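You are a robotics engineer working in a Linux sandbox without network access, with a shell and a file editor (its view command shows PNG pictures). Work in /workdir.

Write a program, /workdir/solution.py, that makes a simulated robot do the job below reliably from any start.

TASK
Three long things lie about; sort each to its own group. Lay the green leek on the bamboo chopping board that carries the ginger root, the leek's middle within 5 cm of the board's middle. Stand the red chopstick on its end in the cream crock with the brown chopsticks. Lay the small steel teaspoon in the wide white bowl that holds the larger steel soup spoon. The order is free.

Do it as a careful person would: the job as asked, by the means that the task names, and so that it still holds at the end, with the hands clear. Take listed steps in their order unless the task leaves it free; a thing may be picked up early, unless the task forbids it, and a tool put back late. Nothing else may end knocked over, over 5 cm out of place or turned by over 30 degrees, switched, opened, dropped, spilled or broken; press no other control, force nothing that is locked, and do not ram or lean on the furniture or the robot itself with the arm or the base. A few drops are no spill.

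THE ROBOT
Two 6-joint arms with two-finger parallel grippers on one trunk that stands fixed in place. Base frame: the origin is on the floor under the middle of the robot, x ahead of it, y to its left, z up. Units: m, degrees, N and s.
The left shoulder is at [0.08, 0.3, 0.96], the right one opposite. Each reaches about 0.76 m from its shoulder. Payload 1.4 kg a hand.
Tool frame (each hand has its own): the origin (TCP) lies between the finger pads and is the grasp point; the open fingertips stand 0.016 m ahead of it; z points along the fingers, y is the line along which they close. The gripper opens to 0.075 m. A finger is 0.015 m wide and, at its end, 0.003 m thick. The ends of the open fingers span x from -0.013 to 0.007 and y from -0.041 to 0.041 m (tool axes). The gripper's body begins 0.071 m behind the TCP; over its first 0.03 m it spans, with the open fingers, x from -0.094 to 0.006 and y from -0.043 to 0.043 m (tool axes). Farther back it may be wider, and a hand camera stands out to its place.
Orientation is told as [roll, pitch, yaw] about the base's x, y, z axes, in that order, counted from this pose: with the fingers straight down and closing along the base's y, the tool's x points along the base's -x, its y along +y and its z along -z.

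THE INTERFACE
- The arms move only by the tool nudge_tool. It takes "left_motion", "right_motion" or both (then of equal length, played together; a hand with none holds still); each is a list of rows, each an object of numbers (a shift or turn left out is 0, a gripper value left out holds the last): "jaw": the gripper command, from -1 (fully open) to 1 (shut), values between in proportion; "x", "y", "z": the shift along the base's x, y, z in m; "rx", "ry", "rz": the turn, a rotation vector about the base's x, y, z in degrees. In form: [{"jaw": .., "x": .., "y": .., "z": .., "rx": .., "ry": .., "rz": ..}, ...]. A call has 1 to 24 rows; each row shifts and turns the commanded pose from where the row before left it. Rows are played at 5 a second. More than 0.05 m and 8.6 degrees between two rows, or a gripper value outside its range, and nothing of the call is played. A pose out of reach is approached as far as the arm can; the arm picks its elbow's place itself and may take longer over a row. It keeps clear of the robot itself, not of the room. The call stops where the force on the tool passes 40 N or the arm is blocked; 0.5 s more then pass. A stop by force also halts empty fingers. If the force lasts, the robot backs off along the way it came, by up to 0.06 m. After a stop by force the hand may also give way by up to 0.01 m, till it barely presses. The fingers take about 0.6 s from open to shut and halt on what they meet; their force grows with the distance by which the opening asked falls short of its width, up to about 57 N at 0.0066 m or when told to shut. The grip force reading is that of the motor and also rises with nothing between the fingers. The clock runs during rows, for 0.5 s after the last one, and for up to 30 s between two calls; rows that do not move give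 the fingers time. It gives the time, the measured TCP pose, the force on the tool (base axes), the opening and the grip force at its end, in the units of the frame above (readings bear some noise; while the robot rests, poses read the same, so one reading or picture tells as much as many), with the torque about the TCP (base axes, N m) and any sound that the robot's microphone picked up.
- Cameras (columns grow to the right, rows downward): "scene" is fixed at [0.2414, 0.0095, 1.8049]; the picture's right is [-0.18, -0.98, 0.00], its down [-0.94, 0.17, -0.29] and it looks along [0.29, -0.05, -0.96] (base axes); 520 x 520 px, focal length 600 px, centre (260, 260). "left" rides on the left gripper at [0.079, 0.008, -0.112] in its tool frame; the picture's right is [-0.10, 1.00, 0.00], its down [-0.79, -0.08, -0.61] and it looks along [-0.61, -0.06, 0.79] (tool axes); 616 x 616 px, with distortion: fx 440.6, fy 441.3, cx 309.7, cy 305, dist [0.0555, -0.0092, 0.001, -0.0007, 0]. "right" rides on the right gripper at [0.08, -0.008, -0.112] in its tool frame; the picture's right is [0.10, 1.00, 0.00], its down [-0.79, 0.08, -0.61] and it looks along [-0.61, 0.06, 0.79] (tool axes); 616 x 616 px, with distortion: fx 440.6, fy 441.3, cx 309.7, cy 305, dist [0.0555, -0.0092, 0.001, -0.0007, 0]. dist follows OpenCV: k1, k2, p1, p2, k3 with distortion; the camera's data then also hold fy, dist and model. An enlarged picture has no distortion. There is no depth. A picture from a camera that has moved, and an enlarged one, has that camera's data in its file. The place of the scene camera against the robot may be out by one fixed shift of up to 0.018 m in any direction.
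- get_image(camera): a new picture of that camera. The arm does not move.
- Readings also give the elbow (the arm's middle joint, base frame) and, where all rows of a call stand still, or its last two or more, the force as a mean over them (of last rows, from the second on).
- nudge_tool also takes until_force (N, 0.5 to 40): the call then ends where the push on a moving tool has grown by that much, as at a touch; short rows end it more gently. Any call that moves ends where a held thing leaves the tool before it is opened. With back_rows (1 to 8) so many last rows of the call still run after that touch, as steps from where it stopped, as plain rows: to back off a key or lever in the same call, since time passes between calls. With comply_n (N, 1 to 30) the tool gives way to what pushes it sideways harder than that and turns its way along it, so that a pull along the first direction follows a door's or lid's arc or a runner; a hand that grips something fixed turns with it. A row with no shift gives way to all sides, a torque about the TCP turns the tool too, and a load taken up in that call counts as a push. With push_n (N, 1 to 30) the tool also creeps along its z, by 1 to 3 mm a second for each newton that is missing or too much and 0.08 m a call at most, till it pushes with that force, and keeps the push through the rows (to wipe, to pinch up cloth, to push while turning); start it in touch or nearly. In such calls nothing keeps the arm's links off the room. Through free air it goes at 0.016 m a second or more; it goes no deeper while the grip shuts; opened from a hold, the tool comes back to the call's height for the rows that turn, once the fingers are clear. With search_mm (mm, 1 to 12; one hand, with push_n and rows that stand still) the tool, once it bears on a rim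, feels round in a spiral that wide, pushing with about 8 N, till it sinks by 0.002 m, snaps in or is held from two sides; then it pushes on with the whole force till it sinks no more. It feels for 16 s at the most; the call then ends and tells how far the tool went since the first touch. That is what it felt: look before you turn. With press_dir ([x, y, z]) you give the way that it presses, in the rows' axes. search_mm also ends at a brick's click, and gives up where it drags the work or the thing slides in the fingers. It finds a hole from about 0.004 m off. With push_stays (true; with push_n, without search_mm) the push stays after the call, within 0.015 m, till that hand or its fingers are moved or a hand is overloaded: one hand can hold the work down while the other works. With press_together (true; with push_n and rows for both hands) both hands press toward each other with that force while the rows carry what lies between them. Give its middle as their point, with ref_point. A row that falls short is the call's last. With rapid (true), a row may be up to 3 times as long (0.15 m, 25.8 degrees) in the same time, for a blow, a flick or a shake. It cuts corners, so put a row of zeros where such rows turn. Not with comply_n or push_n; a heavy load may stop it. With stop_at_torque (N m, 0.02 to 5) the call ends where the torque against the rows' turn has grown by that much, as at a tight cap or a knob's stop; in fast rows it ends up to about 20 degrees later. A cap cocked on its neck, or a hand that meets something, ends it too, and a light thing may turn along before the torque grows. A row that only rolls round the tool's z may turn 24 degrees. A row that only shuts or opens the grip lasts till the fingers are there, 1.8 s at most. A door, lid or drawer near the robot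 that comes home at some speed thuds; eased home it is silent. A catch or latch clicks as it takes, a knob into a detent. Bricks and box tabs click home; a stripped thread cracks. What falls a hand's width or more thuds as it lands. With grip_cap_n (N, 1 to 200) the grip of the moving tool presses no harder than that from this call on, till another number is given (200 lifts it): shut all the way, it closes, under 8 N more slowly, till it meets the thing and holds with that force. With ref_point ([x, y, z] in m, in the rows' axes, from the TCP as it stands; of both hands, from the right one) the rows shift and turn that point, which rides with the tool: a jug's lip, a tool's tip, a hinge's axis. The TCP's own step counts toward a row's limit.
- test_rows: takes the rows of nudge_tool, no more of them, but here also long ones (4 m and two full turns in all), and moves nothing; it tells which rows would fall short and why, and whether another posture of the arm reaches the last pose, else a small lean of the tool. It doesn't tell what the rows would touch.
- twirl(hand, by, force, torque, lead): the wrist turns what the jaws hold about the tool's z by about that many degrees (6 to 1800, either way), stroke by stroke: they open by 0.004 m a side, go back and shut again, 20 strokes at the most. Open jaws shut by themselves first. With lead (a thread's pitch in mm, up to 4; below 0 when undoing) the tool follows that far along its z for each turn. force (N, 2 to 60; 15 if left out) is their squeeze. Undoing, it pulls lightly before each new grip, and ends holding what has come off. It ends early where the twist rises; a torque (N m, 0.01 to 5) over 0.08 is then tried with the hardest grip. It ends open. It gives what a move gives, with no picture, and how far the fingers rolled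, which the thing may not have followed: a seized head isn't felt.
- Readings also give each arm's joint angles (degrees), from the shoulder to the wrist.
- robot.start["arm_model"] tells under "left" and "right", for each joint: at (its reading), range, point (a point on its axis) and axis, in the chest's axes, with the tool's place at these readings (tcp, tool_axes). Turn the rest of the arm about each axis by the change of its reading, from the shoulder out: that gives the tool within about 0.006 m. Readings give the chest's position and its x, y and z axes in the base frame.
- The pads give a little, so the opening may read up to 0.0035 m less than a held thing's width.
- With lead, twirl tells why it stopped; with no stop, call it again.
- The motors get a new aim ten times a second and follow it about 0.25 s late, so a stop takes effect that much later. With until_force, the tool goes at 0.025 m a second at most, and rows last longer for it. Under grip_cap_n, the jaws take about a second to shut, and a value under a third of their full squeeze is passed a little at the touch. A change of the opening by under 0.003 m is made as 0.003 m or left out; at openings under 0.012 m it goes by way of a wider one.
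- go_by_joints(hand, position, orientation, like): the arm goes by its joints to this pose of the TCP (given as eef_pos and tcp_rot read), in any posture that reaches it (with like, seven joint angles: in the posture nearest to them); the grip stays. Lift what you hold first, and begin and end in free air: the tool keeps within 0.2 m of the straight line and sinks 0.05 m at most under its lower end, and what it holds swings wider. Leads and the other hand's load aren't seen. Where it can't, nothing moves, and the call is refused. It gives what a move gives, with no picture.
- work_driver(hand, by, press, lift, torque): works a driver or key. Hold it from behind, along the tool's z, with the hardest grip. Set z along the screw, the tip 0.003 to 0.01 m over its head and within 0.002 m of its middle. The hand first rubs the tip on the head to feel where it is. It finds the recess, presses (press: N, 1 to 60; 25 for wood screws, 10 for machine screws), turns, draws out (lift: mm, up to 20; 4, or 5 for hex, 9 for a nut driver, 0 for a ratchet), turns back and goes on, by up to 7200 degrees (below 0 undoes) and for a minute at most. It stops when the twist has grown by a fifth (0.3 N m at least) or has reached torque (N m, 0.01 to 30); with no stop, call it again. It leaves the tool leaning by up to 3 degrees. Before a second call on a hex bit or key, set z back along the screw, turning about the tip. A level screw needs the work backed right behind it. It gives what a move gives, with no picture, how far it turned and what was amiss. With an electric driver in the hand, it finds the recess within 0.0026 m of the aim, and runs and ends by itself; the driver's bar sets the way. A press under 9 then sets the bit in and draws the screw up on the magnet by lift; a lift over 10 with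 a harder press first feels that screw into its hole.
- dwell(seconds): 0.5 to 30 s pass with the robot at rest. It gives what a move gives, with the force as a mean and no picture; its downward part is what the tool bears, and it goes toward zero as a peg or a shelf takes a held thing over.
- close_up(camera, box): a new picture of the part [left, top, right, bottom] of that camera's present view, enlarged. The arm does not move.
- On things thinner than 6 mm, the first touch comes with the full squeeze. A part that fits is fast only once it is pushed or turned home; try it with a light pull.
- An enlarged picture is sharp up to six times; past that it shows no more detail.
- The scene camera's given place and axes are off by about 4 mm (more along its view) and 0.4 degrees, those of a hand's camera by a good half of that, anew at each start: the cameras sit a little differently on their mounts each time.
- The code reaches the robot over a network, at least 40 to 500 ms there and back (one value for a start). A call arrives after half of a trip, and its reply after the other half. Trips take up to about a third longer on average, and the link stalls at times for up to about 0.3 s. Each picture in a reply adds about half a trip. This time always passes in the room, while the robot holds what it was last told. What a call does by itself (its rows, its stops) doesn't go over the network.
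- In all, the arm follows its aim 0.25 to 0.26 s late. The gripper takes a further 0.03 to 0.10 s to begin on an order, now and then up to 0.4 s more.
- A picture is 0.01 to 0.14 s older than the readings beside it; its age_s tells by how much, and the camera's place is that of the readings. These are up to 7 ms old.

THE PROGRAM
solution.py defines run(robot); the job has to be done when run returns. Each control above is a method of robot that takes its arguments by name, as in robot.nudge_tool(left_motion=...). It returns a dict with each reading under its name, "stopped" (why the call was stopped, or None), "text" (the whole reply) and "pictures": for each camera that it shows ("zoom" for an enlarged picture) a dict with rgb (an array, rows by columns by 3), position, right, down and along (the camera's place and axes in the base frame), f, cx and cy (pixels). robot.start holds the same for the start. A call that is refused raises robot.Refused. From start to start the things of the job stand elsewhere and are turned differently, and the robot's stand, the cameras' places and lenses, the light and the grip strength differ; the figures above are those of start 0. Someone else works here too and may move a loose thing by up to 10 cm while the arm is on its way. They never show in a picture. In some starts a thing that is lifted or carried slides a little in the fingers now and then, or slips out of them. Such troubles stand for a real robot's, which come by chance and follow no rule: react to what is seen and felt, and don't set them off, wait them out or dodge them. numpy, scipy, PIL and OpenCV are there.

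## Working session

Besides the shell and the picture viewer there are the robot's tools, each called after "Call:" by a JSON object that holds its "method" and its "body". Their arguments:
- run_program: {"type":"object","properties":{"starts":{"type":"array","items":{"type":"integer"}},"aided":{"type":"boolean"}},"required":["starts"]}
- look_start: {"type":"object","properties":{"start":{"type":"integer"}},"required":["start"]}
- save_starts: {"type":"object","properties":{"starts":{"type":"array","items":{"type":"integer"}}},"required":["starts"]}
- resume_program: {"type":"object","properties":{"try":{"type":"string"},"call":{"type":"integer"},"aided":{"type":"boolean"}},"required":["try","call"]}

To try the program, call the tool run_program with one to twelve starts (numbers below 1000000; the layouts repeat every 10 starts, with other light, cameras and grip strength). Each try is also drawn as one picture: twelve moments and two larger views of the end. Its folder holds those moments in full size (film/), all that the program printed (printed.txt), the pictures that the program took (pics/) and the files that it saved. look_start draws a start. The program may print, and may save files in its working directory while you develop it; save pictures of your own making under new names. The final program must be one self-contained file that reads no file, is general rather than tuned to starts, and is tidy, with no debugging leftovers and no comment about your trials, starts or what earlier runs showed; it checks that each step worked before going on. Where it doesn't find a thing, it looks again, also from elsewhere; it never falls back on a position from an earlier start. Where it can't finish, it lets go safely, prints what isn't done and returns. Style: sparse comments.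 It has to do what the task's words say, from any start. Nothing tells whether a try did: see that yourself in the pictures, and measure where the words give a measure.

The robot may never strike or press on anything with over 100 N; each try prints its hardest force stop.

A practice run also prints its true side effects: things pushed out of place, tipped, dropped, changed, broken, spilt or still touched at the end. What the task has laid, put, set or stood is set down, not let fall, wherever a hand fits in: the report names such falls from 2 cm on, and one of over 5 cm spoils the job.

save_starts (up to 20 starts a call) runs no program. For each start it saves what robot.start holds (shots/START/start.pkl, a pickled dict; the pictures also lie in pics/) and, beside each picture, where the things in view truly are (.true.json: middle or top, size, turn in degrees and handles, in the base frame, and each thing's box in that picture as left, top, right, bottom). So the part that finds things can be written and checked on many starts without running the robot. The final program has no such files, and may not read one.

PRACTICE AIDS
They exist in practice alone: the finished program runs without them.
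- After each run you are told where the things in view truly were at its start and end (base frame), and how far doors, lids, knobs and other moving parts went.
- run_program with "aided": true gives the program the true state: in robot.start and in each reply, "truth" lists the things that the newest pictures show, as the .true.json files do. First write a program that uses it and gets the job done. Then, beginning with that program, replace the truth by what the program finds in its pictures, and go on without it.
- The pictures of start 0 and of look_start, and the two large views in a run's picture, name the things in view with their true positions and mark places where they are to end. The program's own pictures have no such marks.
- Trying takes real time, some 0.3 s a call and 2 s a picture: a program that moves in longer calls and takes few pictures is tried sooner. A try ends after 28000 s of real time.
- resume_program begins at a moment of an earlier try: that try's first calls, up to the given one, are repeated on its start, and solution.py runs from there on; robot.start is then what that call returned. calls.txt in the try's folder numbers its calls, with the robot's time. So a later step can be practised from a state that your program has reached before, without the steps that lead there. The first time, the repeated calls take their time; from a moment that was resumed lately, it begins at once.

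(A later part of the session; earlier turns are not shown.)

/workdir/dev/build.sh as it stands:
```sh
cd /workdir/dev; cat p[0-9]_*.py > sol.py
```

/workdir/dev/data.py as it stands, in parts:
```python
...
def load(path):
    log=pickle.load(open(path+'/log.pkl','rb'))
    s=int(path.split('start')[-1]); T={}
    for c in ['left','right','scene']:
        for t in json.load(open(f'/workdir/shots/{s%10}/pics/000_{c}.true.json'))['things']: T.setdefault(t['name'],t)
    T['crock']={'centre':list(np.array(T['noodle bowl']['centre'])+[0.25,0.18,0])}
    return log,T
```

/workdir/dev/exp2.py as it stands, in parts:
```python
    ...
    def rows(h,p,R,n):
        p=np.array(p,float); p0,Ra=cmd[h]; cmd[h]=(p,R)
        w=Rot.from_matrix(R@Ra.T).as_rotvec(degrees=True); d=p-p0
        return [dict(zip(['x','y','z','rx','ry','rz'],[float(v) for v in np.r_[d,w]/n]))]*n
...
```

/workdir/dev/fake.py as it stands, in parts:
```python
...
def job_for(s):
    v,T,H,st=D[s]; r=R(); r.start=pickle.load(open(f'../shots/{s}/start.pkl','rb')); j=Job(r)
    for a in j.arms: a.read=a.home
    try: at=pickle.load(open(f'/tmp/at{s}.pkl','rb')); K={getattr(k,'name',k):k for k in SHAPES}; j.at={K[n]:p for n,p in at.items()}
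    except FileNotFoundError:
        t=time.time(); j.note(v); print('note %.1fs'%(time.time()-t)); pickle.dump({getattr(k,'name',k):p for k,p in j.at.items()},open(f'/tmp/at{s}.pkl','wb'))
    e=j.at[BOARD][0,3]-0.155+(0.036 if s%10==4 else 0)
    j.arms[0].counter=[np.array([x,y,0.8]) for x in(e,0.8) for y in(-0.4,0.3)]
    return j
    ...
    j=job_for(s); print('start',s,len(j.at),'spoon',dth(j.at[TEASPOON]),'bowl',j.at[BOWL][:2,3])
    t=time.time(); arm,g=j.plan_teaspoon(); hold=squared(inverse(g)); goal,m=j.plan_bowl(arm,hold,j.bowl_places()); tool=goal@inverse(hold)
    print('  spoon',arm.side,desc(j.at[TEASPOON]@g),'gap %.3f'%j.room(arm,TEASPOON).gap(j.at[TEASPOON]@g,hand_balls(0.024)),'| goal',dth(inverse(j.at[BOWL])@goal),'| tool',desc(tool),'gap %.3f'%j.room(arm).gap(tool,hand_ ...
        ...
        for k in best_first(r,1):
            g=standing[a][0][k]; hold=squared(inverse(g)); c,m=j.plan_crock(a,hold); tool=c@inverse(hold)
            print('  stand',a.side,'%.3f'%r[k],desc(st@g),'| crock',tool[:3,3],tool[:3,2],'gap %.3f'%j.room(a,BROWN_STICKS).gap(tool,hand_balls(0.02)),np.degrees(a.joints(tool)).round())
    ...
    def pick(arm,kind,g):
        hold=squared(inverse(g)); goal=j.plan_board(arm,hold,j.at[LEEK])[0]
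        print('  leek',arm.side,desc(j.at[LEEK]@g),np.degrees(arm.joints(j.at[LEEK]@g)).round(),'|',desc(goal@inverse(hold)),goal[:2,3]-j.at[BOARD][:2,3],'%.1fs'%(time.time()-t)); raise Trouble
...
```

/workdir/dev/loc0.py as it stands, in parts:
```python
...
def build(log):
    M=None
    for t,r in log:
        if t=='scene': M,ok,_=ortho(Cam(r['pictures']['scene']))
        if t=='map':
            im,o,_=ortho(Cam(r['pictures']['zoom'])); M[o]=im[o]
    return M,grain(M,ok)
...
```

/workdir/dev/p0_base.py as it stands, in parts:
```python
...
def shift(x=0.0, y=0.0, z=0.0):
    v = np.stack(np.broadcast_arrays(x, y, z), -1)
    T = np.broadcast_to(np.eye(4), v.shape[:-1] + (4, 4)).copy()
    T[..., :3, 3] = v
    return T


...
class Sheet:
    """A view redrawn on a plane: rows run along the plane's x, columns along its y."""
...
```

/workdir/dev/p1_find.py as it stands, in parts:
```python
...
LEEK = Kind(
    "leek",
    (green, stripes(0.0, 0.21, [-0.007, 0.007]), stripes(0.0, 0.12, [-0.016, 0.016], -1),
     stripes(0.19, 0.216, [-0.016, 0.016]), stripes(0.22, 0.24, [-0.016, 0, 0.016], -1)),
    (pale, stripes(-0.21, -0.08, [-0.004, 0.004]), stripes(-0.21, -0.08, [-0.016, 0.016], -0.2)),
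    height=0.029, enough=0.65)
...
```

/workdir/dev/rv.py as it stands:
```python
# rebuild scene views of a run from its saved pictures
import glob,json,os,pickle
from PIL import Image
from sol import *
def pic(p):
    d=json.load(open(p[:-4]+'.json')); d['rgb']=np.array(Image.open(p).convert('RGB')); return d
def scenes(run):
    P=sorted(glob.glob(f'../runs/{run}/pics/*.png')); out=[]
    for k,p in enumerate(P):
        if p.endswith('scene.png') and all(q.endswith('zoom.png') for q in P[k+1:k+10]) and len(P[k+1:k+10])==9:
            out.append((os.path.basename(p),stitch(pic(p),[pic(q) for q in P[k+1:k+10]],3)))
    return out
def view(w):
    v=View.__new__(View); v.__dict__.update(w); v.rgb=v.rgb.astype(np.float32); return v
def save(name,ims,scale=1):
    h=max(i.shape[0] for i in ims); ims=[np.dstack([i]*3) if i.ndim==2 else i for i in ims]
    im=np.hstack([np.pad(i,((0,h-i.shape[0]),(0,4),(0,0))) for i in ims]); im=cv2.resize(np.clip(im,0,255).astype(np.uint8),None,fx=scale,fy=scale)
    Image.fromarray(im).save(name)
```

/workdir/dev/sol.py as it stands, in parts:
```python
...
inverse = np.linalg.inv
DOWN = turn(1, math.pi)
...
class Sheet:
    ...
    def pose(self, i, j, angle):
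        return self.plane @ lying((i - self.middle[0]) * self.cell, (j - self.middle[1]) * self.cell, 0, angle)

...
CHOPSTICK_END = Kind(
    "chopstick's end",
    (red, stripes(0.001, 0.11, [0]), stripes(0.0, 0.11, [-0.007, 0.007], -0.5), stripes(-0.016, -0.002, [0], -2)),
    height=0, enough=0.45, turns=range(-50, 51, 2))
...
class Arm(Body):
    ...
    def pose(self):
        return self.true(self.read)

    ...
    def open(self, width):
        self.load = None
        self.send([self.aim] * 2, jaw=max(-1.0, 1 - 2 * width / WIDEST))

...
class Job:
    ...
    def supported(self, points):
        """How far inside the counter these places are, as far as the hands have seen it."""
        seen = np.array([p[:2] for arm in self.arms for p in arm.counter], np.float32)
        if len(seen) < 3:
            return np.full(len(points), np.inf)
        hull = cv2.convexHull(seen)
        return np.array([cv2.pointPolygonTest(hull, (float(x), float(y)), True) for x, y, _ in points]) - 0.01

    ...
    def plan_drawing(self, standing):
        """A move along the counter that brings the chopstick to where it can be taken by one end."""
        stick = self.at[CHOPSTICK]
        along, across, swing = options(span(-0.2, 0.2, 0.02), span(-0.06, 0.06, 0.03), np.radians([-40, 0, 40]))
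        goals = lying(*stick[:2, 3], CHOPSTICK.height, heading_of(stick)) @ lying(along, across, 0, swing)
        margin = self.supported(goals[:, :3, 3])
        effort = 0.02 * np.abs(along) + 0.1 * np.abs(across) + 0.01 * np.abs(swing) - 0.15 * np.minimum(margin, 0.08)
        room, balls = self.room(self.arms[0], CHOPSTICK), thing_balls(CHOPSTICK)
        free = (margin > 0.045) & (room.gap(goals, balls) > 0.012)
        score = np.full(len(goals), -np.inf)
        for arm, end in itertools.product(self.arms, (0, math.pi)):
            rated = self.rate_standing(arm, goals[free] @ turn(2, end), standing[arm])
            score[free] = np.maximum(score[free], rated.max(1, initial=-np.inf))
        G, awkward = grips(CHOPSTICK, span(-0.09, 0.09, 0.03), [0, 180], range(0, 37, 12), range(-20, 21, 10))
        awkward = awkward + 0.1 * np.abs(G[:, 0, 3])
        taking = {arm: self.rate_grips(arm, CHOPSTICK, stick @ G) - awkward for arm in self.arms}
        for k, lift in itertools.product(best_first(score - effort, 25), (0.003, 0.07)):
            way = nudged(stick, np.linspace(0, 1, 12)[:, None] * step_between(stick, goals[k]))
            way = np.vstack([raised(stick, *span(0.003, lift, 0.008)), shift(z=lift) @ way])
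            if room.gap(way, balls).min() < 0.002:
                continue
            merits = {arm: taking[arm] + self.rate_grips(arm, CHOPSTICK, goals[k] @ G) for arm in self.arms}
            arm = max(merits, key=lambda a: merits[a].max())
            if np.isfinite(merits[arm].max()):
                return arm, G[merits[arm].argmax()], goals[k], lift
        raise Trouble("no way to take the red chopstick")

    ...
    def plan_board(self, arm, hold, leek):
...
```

View /tmp/a.png

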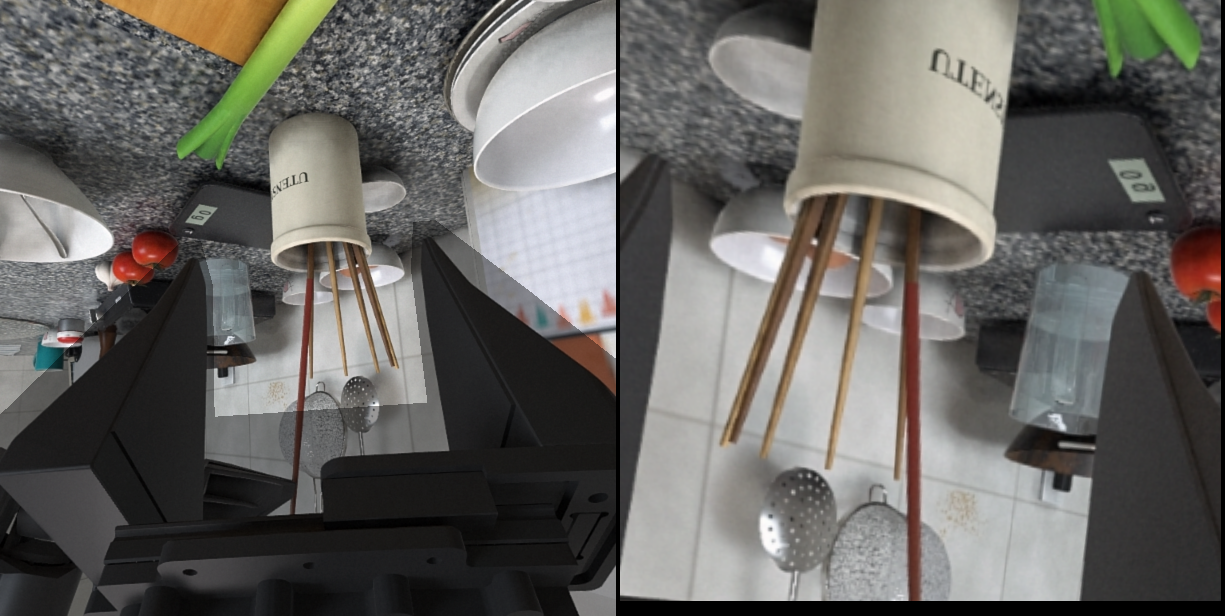

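```bash
cd /workdir/dev; cat > t3.py <<'E'
from rv import *
V=pickle.load(open('../runs/006_start0/views.pkl','rb'))
ims=[]
for w in (V[0][2],V[2][2]):
    s=Sheet(view(w),shift(0.35,0,0.8),(0.1,0.3),0.0005); im=s.rgb.copy(); im[100,::4]=(255,0,0); im[60,::4]=(0,255,0); ims.append(im)
save('/tmp/a.png',ims)
E
python t3.py
python - <<'E'
s=open('/workdir/dev/fake.py').read()
s=s.replace("goal,m=j.plan_bowl","m,goal=j.plan_bowl").replace("c,m=j.plan_crock","m,c=j.plan_crock").replace("j.plan_board(arm,hold,j.at[LEEK])[0]","j.plan_board(arm,hold,j.at[LEEK])[1]")
s=s.replace("for a in j.arms: a.read=a.home","for a in j.arms: a.read=a.home").replace("-0.155+","-0.17+")
open('/workdir/dev/fake.py','w').write(s)
E
python fake.py 0 4 5 7
```

```text
start 0 9 spoon [ 0.478 -0.078  0.807] head -154 pitch 0 roll 0 bowl [ 0.471 -0.231]
  spoon right [ 0.482 -0.074  0.819] head 28 tilt 12 lean -9 gap 0.027 | goal [ 0.024  0.016 -0.026] head -90 pitch 24 roll 0 | tool [ 0.495 -0.215  0.872] head 90 tilt 36 lean -0 gap 0.012 2.5s
  draw right [ 0.539 -0.022  0.819] head -4 tilt 24 lean 11 to [ 0.406 -0.019  0.803] head 0 pitch 0 roll 0 0.003 [40, 40] 0.8s
  stand left 0.048 [ 0.484 -0.014  0.82 ] head 2 tilt 8 lean -16 | crock [ 0.672 -0.022  1.008] [ 0.851 -0.448  0.276] gap 0.029 [-28.  54.  81. -61.  -0.   0.]
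  stand right 0.055 [ 0.484 -0.021  0.819] head -1 tilt 8 lean 8 | crock [ 0.671 -0.068  1.009] [0.899 0.341 0.276] gap 0.031 [ 21.  47.  95. -68.  -0.  -0.]
  leek left [0.606 0.129 0.839] head 91 tilt 0 lean -15 [ -14.   60.   48.   57.   -4. -104.] | [0.502 0.19  0.839] head 90 tilt -0 lean 0 [0. 0.] 0.2s
note 10.1s
start 4 9 spoon [ 0.35  -0.12   0.807] head 12 pitch 0 roll 0 bowl [ 0.416 -0.268]
  spoon right [ 0.328 -0.123  0.818] head 12 tilt 0 lean -9 gap 0.028 | goal [ 0.024  0.    -0.02 ] head 90 pitch 0 roll 0 | tool [ 0.44  -0.29   0.876] head 90 tilt -0 lean 0 gap 0.017 2.9s
  draw right [ 0.459 -0.062  0.819] head -2 tilt 12 lean 10 to [ 0.372 -0.059  0.803] head 180 pitch 0 roll 0 0.003 [40, 40] 0.8s
  stand left 0.045 [ 0.435 -0.057  0.819] head 1 tilt 8 lean -8 | crock [ 0.628 -0.053  0.994] [ 0.707 -0.651  0.276] gap 0.027 [-28.  52.  88. -67.  14.  -4.]
  stand right 0.051 [ 0.45  -0.061  0.819] head -1 tilt 8 lean 8 | crock [ 0.615 -0.107  1.009] [0.908 0.316 0.276] gap 0.028 [ 19.  36. 115. -78.  -0.  -0.]
  leek left [0.521 0.07  0.837] head 91 tilt -20 lean 5 [ -15.   58.   56.   65.   21. -106.] | [0.417 0.129 0.837] head 89 tilt -20 lean -0 [0. 0.] 0.3s
note 11.7s
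start 5 9 spoon [ 0.405 -0.086  0.807] head -176 pitch 0 roll 0 bowl [ 0.425 -0.227]
  spoon right [ 0.424 -0.083  0.819] head 6 tilt 12 lean -9 gap 0.014 | goal [ 0.024 -0.008 -0.026] head 100 pitch 16 roll 0 | tool [ 0.451 -0.25   0.876] head -80 tilt 28 lean 0 gap 0.016 2.9s
  draw right [ 0.495 -0.018  0.819] head -2 tilt 12 lean 10 to [ 0.378 -0.016  0.803] head 1 pitch 0 roll 0 0.003 [40, 40] 1.3s
  stand left 0.052 [ 0.456 -0.013  0.819] head 2 tilt 8 lean -8 | crock [ 0.627 -0.016  1.009] [ 0.84  -0.468  0.276] gap 0.029 [-29.  46.  97. -69.   0.  -0.]
  stand right 0.055 [ 0.443 -0.018  0.818] head 1 tilt 0 lean 8 | crock [ 0.627 -0.063  0.996] [0.914 0.382 0.139] gap 0.035 [ 23.  37. 107. -63.  -0.   0.]
  leek left [0.562 0.135 0.836] head 91 tilt 0 lean -5 [ -14.   58.   51.   66.   -1. -105.] | [0.455 0.192 0.836] head 90 tilt -0 lean 0 [0. 0.] 0.3s
start 7 9 spoon [ 0.405 -0.137  0.807] head 180 pitch 0 roll 0 bowl [ 0.427 -0.262]
  spoon right [ 0.424 -0.132  0.82 ] head 4 tilt 11 lean -18 gap 0.014 | goal [ 0.024 -0.008 -0.026] head 100 pitch 16 roll 0 | tool [ 0.454 -0.284  0.878] head -80 tilt 28 lean 0 gap 0.017 2.8s
  draw right [ 0.497 -0.053  0.819] head -2 tilt 12 lean 10 to [ 0.38  -0.051  0.803] head 1 pitch 0 roll 0 0.003 [40, 40] 1.0s
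  stand left 0.048 [ 0.443 -0.048  0.819] head 2 tilt 8 lean -8 | crock [ 0.626 -0.068  0.994] [ 0.942 -0.192  0.276] gap 0.020 [-40.  56.  81. -66. -27.   9.]
  stand right 0.055 [ 0.445 -0.052  0.818] head 1 tilt 0 lean 8 | crock [ 0.628 -0.096  0.996] [0.932 0.334 0.139] gap 0.035 [ 20.  35. 111. -64.   0.  -0.]
  leek left [0.565 0.1   0.837] head 90 tilt -10 lean -5 [ -15.   59.   52.   62.    8. -106.] | [0.455 0.159 0.837] head 91 tilt -10 lean 0 [0. 0.] 0.2s
```

View /tmp/a.png

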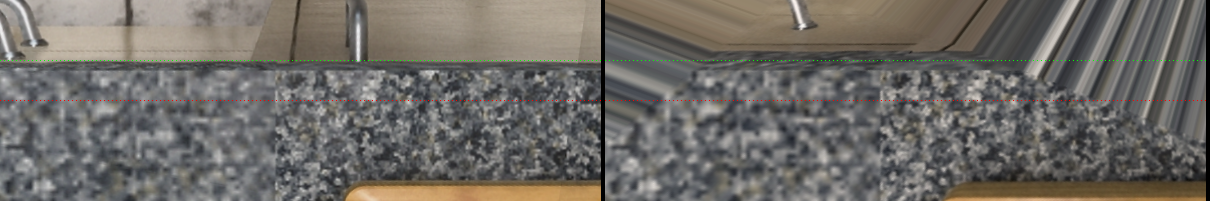

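```bash
cd /workdir/dev; python - <<'E'
def sub(f,a,b,n=1):
    s=open(f).read(); assert a in s,(f,a); open(f,'w').write(s.replace(a,b,n))
sub('p6_job.py',"for x, y, _ in points]) - 0.01","for x, y, _ in points])")
sub('p6_job.py',"np.minimum(margin, 0.08)","np.minimum(margin, 0.085)")
sub('p6_job.py',"margin > 0.045","margin > 0.05")
E
cat > harness.py <<'E'


# ======== development harness
import pickle as _pk, time as _tm, traceback as _tb
_LOG=[]; _VIEWS=[]; _LAST={}
def _desc(T):
    e=Rotation.from_matrix((T@DOWN)[:3,:3]).as_euler('ZYX',degrees=True); return '(%.1f %.1f %.1f) h%.0f t%.0f l%.0f'%(*(T[:3,3]*1e3),e[0],-e[1],e[2])
def _dth(T):
    e=Rotation.from_matrix(T[:3,:3]).as_euler('ZYX',degrees=True); return '(%.1f %.1f %.1f) h%.1f p%.1f r%.0f'%(*(T[:3,3]*1e3),*e)
class _Rob:
    def __init__(s,r): s._r=r; s.start=r.start; s.Refused=r.Refused; s.n=0
    def __getattr__(s,name):
        def f(**k):
            s.n+=1; r=getattr(s._r,name)(**k)
            if name=='nudge_tool':
                h='left' if 'left_motion' in k else 'right'; rows=k[h+'_motion']
                d=np.sum([[w.get(a,0) for a in 'xyz'] for w in rows],0)*1e3
                extra=[l for l in r['text'].split('\n') if not l.startswith(('time','left_','right_','chest')) and 'joints allow' not in l]
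                _LOG.append('  #%d t%.0f %s n%d d(%.0f %.0f %.0f)%s -> (%.1f %.1f %.1f) F%s w%.1f g%.0f %s'%(s.n,r['time'],h[0],len(rows),*d,' jaw%.2f'%rows[0]['jaw'] if 'jaw' in rows[0] else '',*(np.array(r[h+'_eef_pos'])*1e3),np.round(r[h+'_wrist_force']).astype(int).tolist(),r[h+'_grip_width']*1e3,r[h+'_gripper_force'],'!! '+' | '.join(extra) if extra else ''))
            elif name=='get_image':
                tr=[]
                for t in r.get('truth',[]):
                    if t['name'] in('leek','teaspoon','bamboo chopstick','noodle bowl','soup spoon','bamboo chopping board','ginger root','crock','small rice bowl') and 'centre' in t:
                        x='%s %s y%s t%s'%(t['name'][-9:],[round(v*1e3) for v in t['centre']],t.get('yaw'),t.get('tilt'))
                        if _LAST.get(t['name'])!=x: tr.append(x)
                        _LAST[t['name']]=x
                _LOG.append('  #%d pic %s %s'%(s.n,k['camera'],'TRUE '+'; '.join(tr) if tr else ''))
            return r
        return f
def _wrap(cls,name,after=None):
    old=getattr(cls,name)
    def new(self,*a,**k):
        if after is None: _LOG.append('%s %s'%(name,' '.join(getattr(x,'side',None) or getattr(x,'name','') for x in a if not isinstance(x,np.ndarray))))
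        r=old(self,*a,**k)
        if after: after(self,r,*a,**k)
        return r
    setattr(cls,name,new)
def _fit(self,r,view,plane,size=None):
    _LOG.append('    fit %s%s %.2f%s %s'%(self.name,'' if size else ' near',r[1],'' if r[1]>self.enough else ' FAIL',_dth(r[0]) if size and self is not CHOPSTICK_END else 'd'+_dth(inverse(plane)@r[0])))
def _pack(v): return dict(rgb=np.clip(v.rgb,0,255).astype(np.uint8),pose=v.pose,K=v.K,dist=v.dist,open=v.open)
def _look(self,v,ground):
    _LOG.append('    look %s fixes%d %s%s'%(self.side,len(self.fixes),_desc(self.pose),' load '+_dth(self.pose@self.hold) if self.load else ''))
    _VIEWS.append((self.robot.n,self.side,_pack(v),self.pose,self.load and self.load.name,self.hold,self.width))
def _glance(self,v):
    for a in self.arms:
        if a.load: _LOG.append('    load '+_dth(a.pose@a.hold))
    _VIEWS.append((self.robot.n,'glance',_pack(v),{getattr(k,'name',k):p for k,p in self.at.items()}))
def _note(self,r,v):
    if v.rgb.shape[0]>1000 and len([x for x in _VIEWS if x[1]=='scene'])<1:
        _VIEWS.append((self.robot.n,'scene',_pack(v),{getattr(k,'name',k):p for k,p in self.at.items()}))
    _LOG.append('    in_bowl %s'%self.in_bowl)
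def _pick(self,r,arm,kind,grip): _LOG.append('    hold %s'%_dth(DOWN@arm.hold))
def _line(self,r,goal,*a,**k): _LOG[-1]+=' miss(%.1f %.1f %.1f)'%tuple((self.pose[:3,3]-goal[:3,3])*1e3)
def _down(self,r,arm,tool,**k): _LOG.append('    released at %s'%_dth(arm.pose@arm.hold))
_wrap(Kind,'fit',_fit); _wrap(Arm,'look',_look); _wrap(Job,'note',_note); _wrap(Job,'pick',_pick); _wrap(Job,'glance',_glance); _wrap(Arm,'line',_line); _wrap(Arm,'travel',_line); _wrap(Job,'set_down',_down)
for _n in('survey','pick','lift','set_down','lay_in_bowl','stand_in_crock','lay_on_board','sort_teaspoon','sort_chopstick','draw_chopstick','sort_leek','post_watcher'): _wrap(Job,_n)
_run=run; _print=print
def print(*a): _LOG.append('PRINT '+' '.join(map(str,a))); _print(*a)
def run(robot):
    try: _run(_Rob(robot))
    except Exception: _LOG.append(_tb.format_exc()); _print(_tb.format_exc()[-400:])
    open('log.txt','w').write('\n'.join(_LOG)+'\n'); _pk.dump(_VIEWS,open('views.pkl','wb'))
E
cat > dev.sh <<'E'
cd /workdir/dev; sh build.sh; cat sol.py harness.py > ../solution.py; awk 'length>120' sol.py; cd ..; python -B -c "import solution"
E
sh dev.sh
```

```text
(no output)
```

Call:
{"method": "run_program", "body": {"starts": [0,4,7], "aided": true}}

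```text
start 0: the program ran to its end; ended at 355 s after 188 calls; force stops 0; side effects: none; picture: runs/008_start0/film.png
truly, at the start (base frame, m): leek middle [0.611, 0.136, 0.829], turned -90.0 degrees; bamboo chopping board middle [0.504, 0.195, 0.809], turned -90.0 degrees; bamboo chopstick middle [0.545, -0.01, 0.803], turned 0.0 degrees; teaspoon middle [0.475, -0.069, 0.807], turned -155.0 degrees; noodle bowl middle [0.47, -0.22, 0.842], turned -90.0 degrees; ginger root middle [0.42, 0.32, 0.829], turned -90.0 degrees; soup spoon middle [0.446, -0.223, 0.889], turned -91.0 degrees; small rice bowl middle [0.677, 0.251, 0.828], turned -110.0 degrees; piece of raw pork middle [0.681, 0.252, 0.824]; top drawer middle [0.568, -0.272, 0.678], slid to 0.0 (shut 0.0, open 0.475); lettuce leaf middle [0.58, 0.533, 0.714], turned 138.0 degrees; tomato middle [0.656, -0.363, 0.826]; lettuce leaf middle [0.591, 0.542, 0.684], turned -43.0 degrees; kitchen scale tare button middle [0.678, -0.286, 0.819], slid to -0.0 (shut 0.0, open 0.002); lettuce leaf middle [0.614, 0.567, 0.714], turned -43.0 degrees; tomato middle [0.652, -0.462, 0.826]
truly, at the end (base frame, m): leek middle [0.504, 0.194, 0.829], turned -91.0 degrees; bamboo chopping board middle [0.504, 0.195, 0.809], turned -90.0 degrees; bamboo chopstick middle [0.681, -0.049, 0.928], turned -170.0 degrees; teaspoon middle [0.481, -0.194, 0.847], turned -109.0 degrees; noodle bowl middle [0.47, -0.22, 0.842], turned -90.0 degrees; ginger root middle [0.42, 0.32, 0.829], turned -90.0 degrees; soup spoon middle [0.446, -0.223, 0.889], turned -91.0 degrees; garlic bulb middle [0.635, -0.535, 0.826], turned -70.0 degrees
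truly, parts that move: top drawer slides from 0 (shut) to 475 (open) mm: 0 at the start, 0 to 0 on the way, 0 at the end; kitchen scale tare button slides from 0 (shut) to 2 (open) mm: -0 at the start, -0 to -0 on the way, -0 at the end; second drawer slides from 0 (shut) to 475 (open) mm: 0 at the start, 0 to 0 on the way, 0 at the end; salt jar lid turns from 0 (shut) to 85 (open) degrees: -0 at the start, -0 to -0 on the way, -0 at the end; sugar jar lid turns from 0 (shut) to 85 (open) degrees: -0 at the start, -0 to -0 on the way, -0 at the end
the leek is not where it was

start 4: the program ran to its end; ended at 313 s after 170 calls; force stops 0; side effects: none; picture: runs/008_start4/film.png
truly, at the start (base frame, m): leek middle [0.524, 0.078, 0.829], turned -91.0 degrees; bamboo chopping board middle [0.418, 0.139, 0.809], turned -91.0 degrees; bamboo chopstick middle [0.495, -0.06, 0.803], turned 0.0 degrees; crock top [0.67, -0.09, 0.81], turned -90.0 degrees; teaspoon middle [0.354, -0.123, 0.807], turned 12.0 degrees; noodle bowl middle [0.42, -0.27, 0.842], turned -90.0 degrees; ginger root middle [0.337, 0.265, 0.829], turned -91.0 degrees; soup spoon middle [0.396, -0.273, 0.889], turned -91.0 degrees; small rice bowl middle [0.627, 0.201, 0.828], turned -110.0 degrees; piece of raw pork middle [0.631, 0.202, 0.824]; lettuce leaf middle [0.53, 0.483, 0.714], turned 138.0 degrees; top drawer middle [0.518, -0.322, 0.678], slid to 0.0 (shut 0.0, open 0.475); lettuce leaf middle [0.541, 0.492, 0.684], turned -43.0 degrees; lettuce leaf middle [0.564, 0.517, 0.714], turned -43.0 degrees; lettuce leaf middle [0.604, 0.48, 0.698], turned 47.0 degrees; yellow draining basket middle [0.565, 0.517, 0.689], turned -43.0 degrees
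truly, at the end (base frame, m): leek middle [0.421, 0.134, 0.829], turned -92.0 degrees; bamboo chopping board middle [0.418, 0.139, 0.809], turned -91.0 degrees; bamboo chopstick middle [0.632, -0.1, 0.927], turned -166.0 degrees; crock top [0.67, -0.09, 0.81], turned -90.0 degrees; teaspoon middle [0.433, -0.279, 0.858], turned 92.0 degrees; noodle bowl middle [0.42, -0.27, 0.842], turned -90.0 degrees; soup spoon middle [0.396, -0.273, 0.889], turned -91.0 degrees; ginger root middle [0.337, 0.265, 0.829], turned -91.0 degrees; garlic bulb middle [0.585, -0.585, 0.826], turned -70.0 degrees; tomato middle [0.602, -0.512, 0.826]; tomato middle [0.606, -0.413, 0.826]
truly, parts that move: top drawer slides from 0 (shut) to 475 (open) mm: 0 at the start, 0 to 0 on the way, 0 at the end; kitchen scale tare button slides from 0 (shut) to 2 (open) mm: -0 at the start, -0 to -0 on the way, -0 at the end; second drawer slides from 0 (shut) to 475 (open) mm: 0 at the start, 0 to 0 on the way, 0 at the end
the leek is not where it was

start 7: the program ran to its end; ended at 389 s after 185 calls; force stops 0; side effects: none; picture: runs/008_start7/film.png
truly, at the start (base frame, m): leek middle [0.561, 0.086, 0.829], turned -90.0 degrees; bamboo chopping board middle [0.454, 0.145, 0.809], turned -90.0 degrees; bamboo chopstick middle [0.495, -0.06, 0.803], turned 0.0 degrees; teaspoon middle [0.401, -0.146, 0.807], turned 180.0 degrees; noodle bowl middle [0.42, -0.27, 0.842], turned -90.0 degrees; ginger root middle [0.37, 0.27, 0.829], turned -90.0 degrees; soup spoon middle [0.396, -0.273, 0.889], turned -91.0 degrees; small rice bowl middle [0.627, 0.201, 0.828], turned -110.0 degrees; piece of raw pork middle [0.631, 0.202, 0.824]; lettuce leaf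 middle [0.53, 0.483, 0.714], turned 138.0 degrees; top drawer middle [0.518, -0.322, 0.678], slid to 0.0 (shut 0.0, open 0.475); lettuce leaf middle [0.541, 0.492, 0.684], turned -43.0 degrees; lettuce leaf middle [0.564, 0.517, 0.714], turned -43.0 degrees; lettuce leaf middle [0.604, 0.48, 0.698], turned 47.0 degrees; yellow draining basket middle [0.565, 0.517, 0.689], turned -43.0 degrees; lettuce leaf middle [0.546, 0.497, 0.649], turned -43.0 degrees
truly, at the end (base frame, m): leek middle [0.453, 0.145, 0.829], turned -91.0 degrees; bamboo chopping board middle [0.454, 0.145, 0.809], turned -90.0 degrees; bamboo chopstick middle [0.632, -0.101, 0.927], turned -160.0 degrees; teaspoon middle [0.435, -0.242, 0.848], turned -97.0 degrees; noodle bowl middle [0.42, -0.27, 0.842], turned -90.0 degrees; soup spoon middle [0.396, -0.273, 0.889], turned -91.0 degrees; ginger root middle [0.37, 0.27, 0.829], turned -90.0 degrees; garlic bulb middle [0.585, -0.585, 0.826], turned -70.0 degrees; tomato middle [0.602, -0.512, 0.826]; lettuce leaf middle [0.53, 0.483, 0.714], turned 138.0 degrees; lettuce leaf middle [0.525, 0.553, 0.698], turned 47.0 degrees; tomato middle [0.606, -0.413, 0.826]; lettuce leaf middle [0.564, 0.517, 0.714], turned -43.0 degrees; lettuce leaf middle [0.541, 0.492, 0.684], turned -43.0 degrees
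truly, parts that move: top drawer slides from 0 (shut) to 475 (open) mm: 0 at the start, 0 to 0 on the way, 0 at the end; kitchen scale tare button slides from 0 (shut) to 2 (open) mm: -0 at the start, -0 to -0 on the way, -0 at the end; second drawer slides from 0 (shut) to 475 (open) mm: 0 at the start, 0 to 0 on the way, 0 at the end; salt jar lid turns from 0 (shut) to 85 (open) degrees: -0 at the start, -0 to -0 on the way, -0 at the end
the leek is not where it was
```

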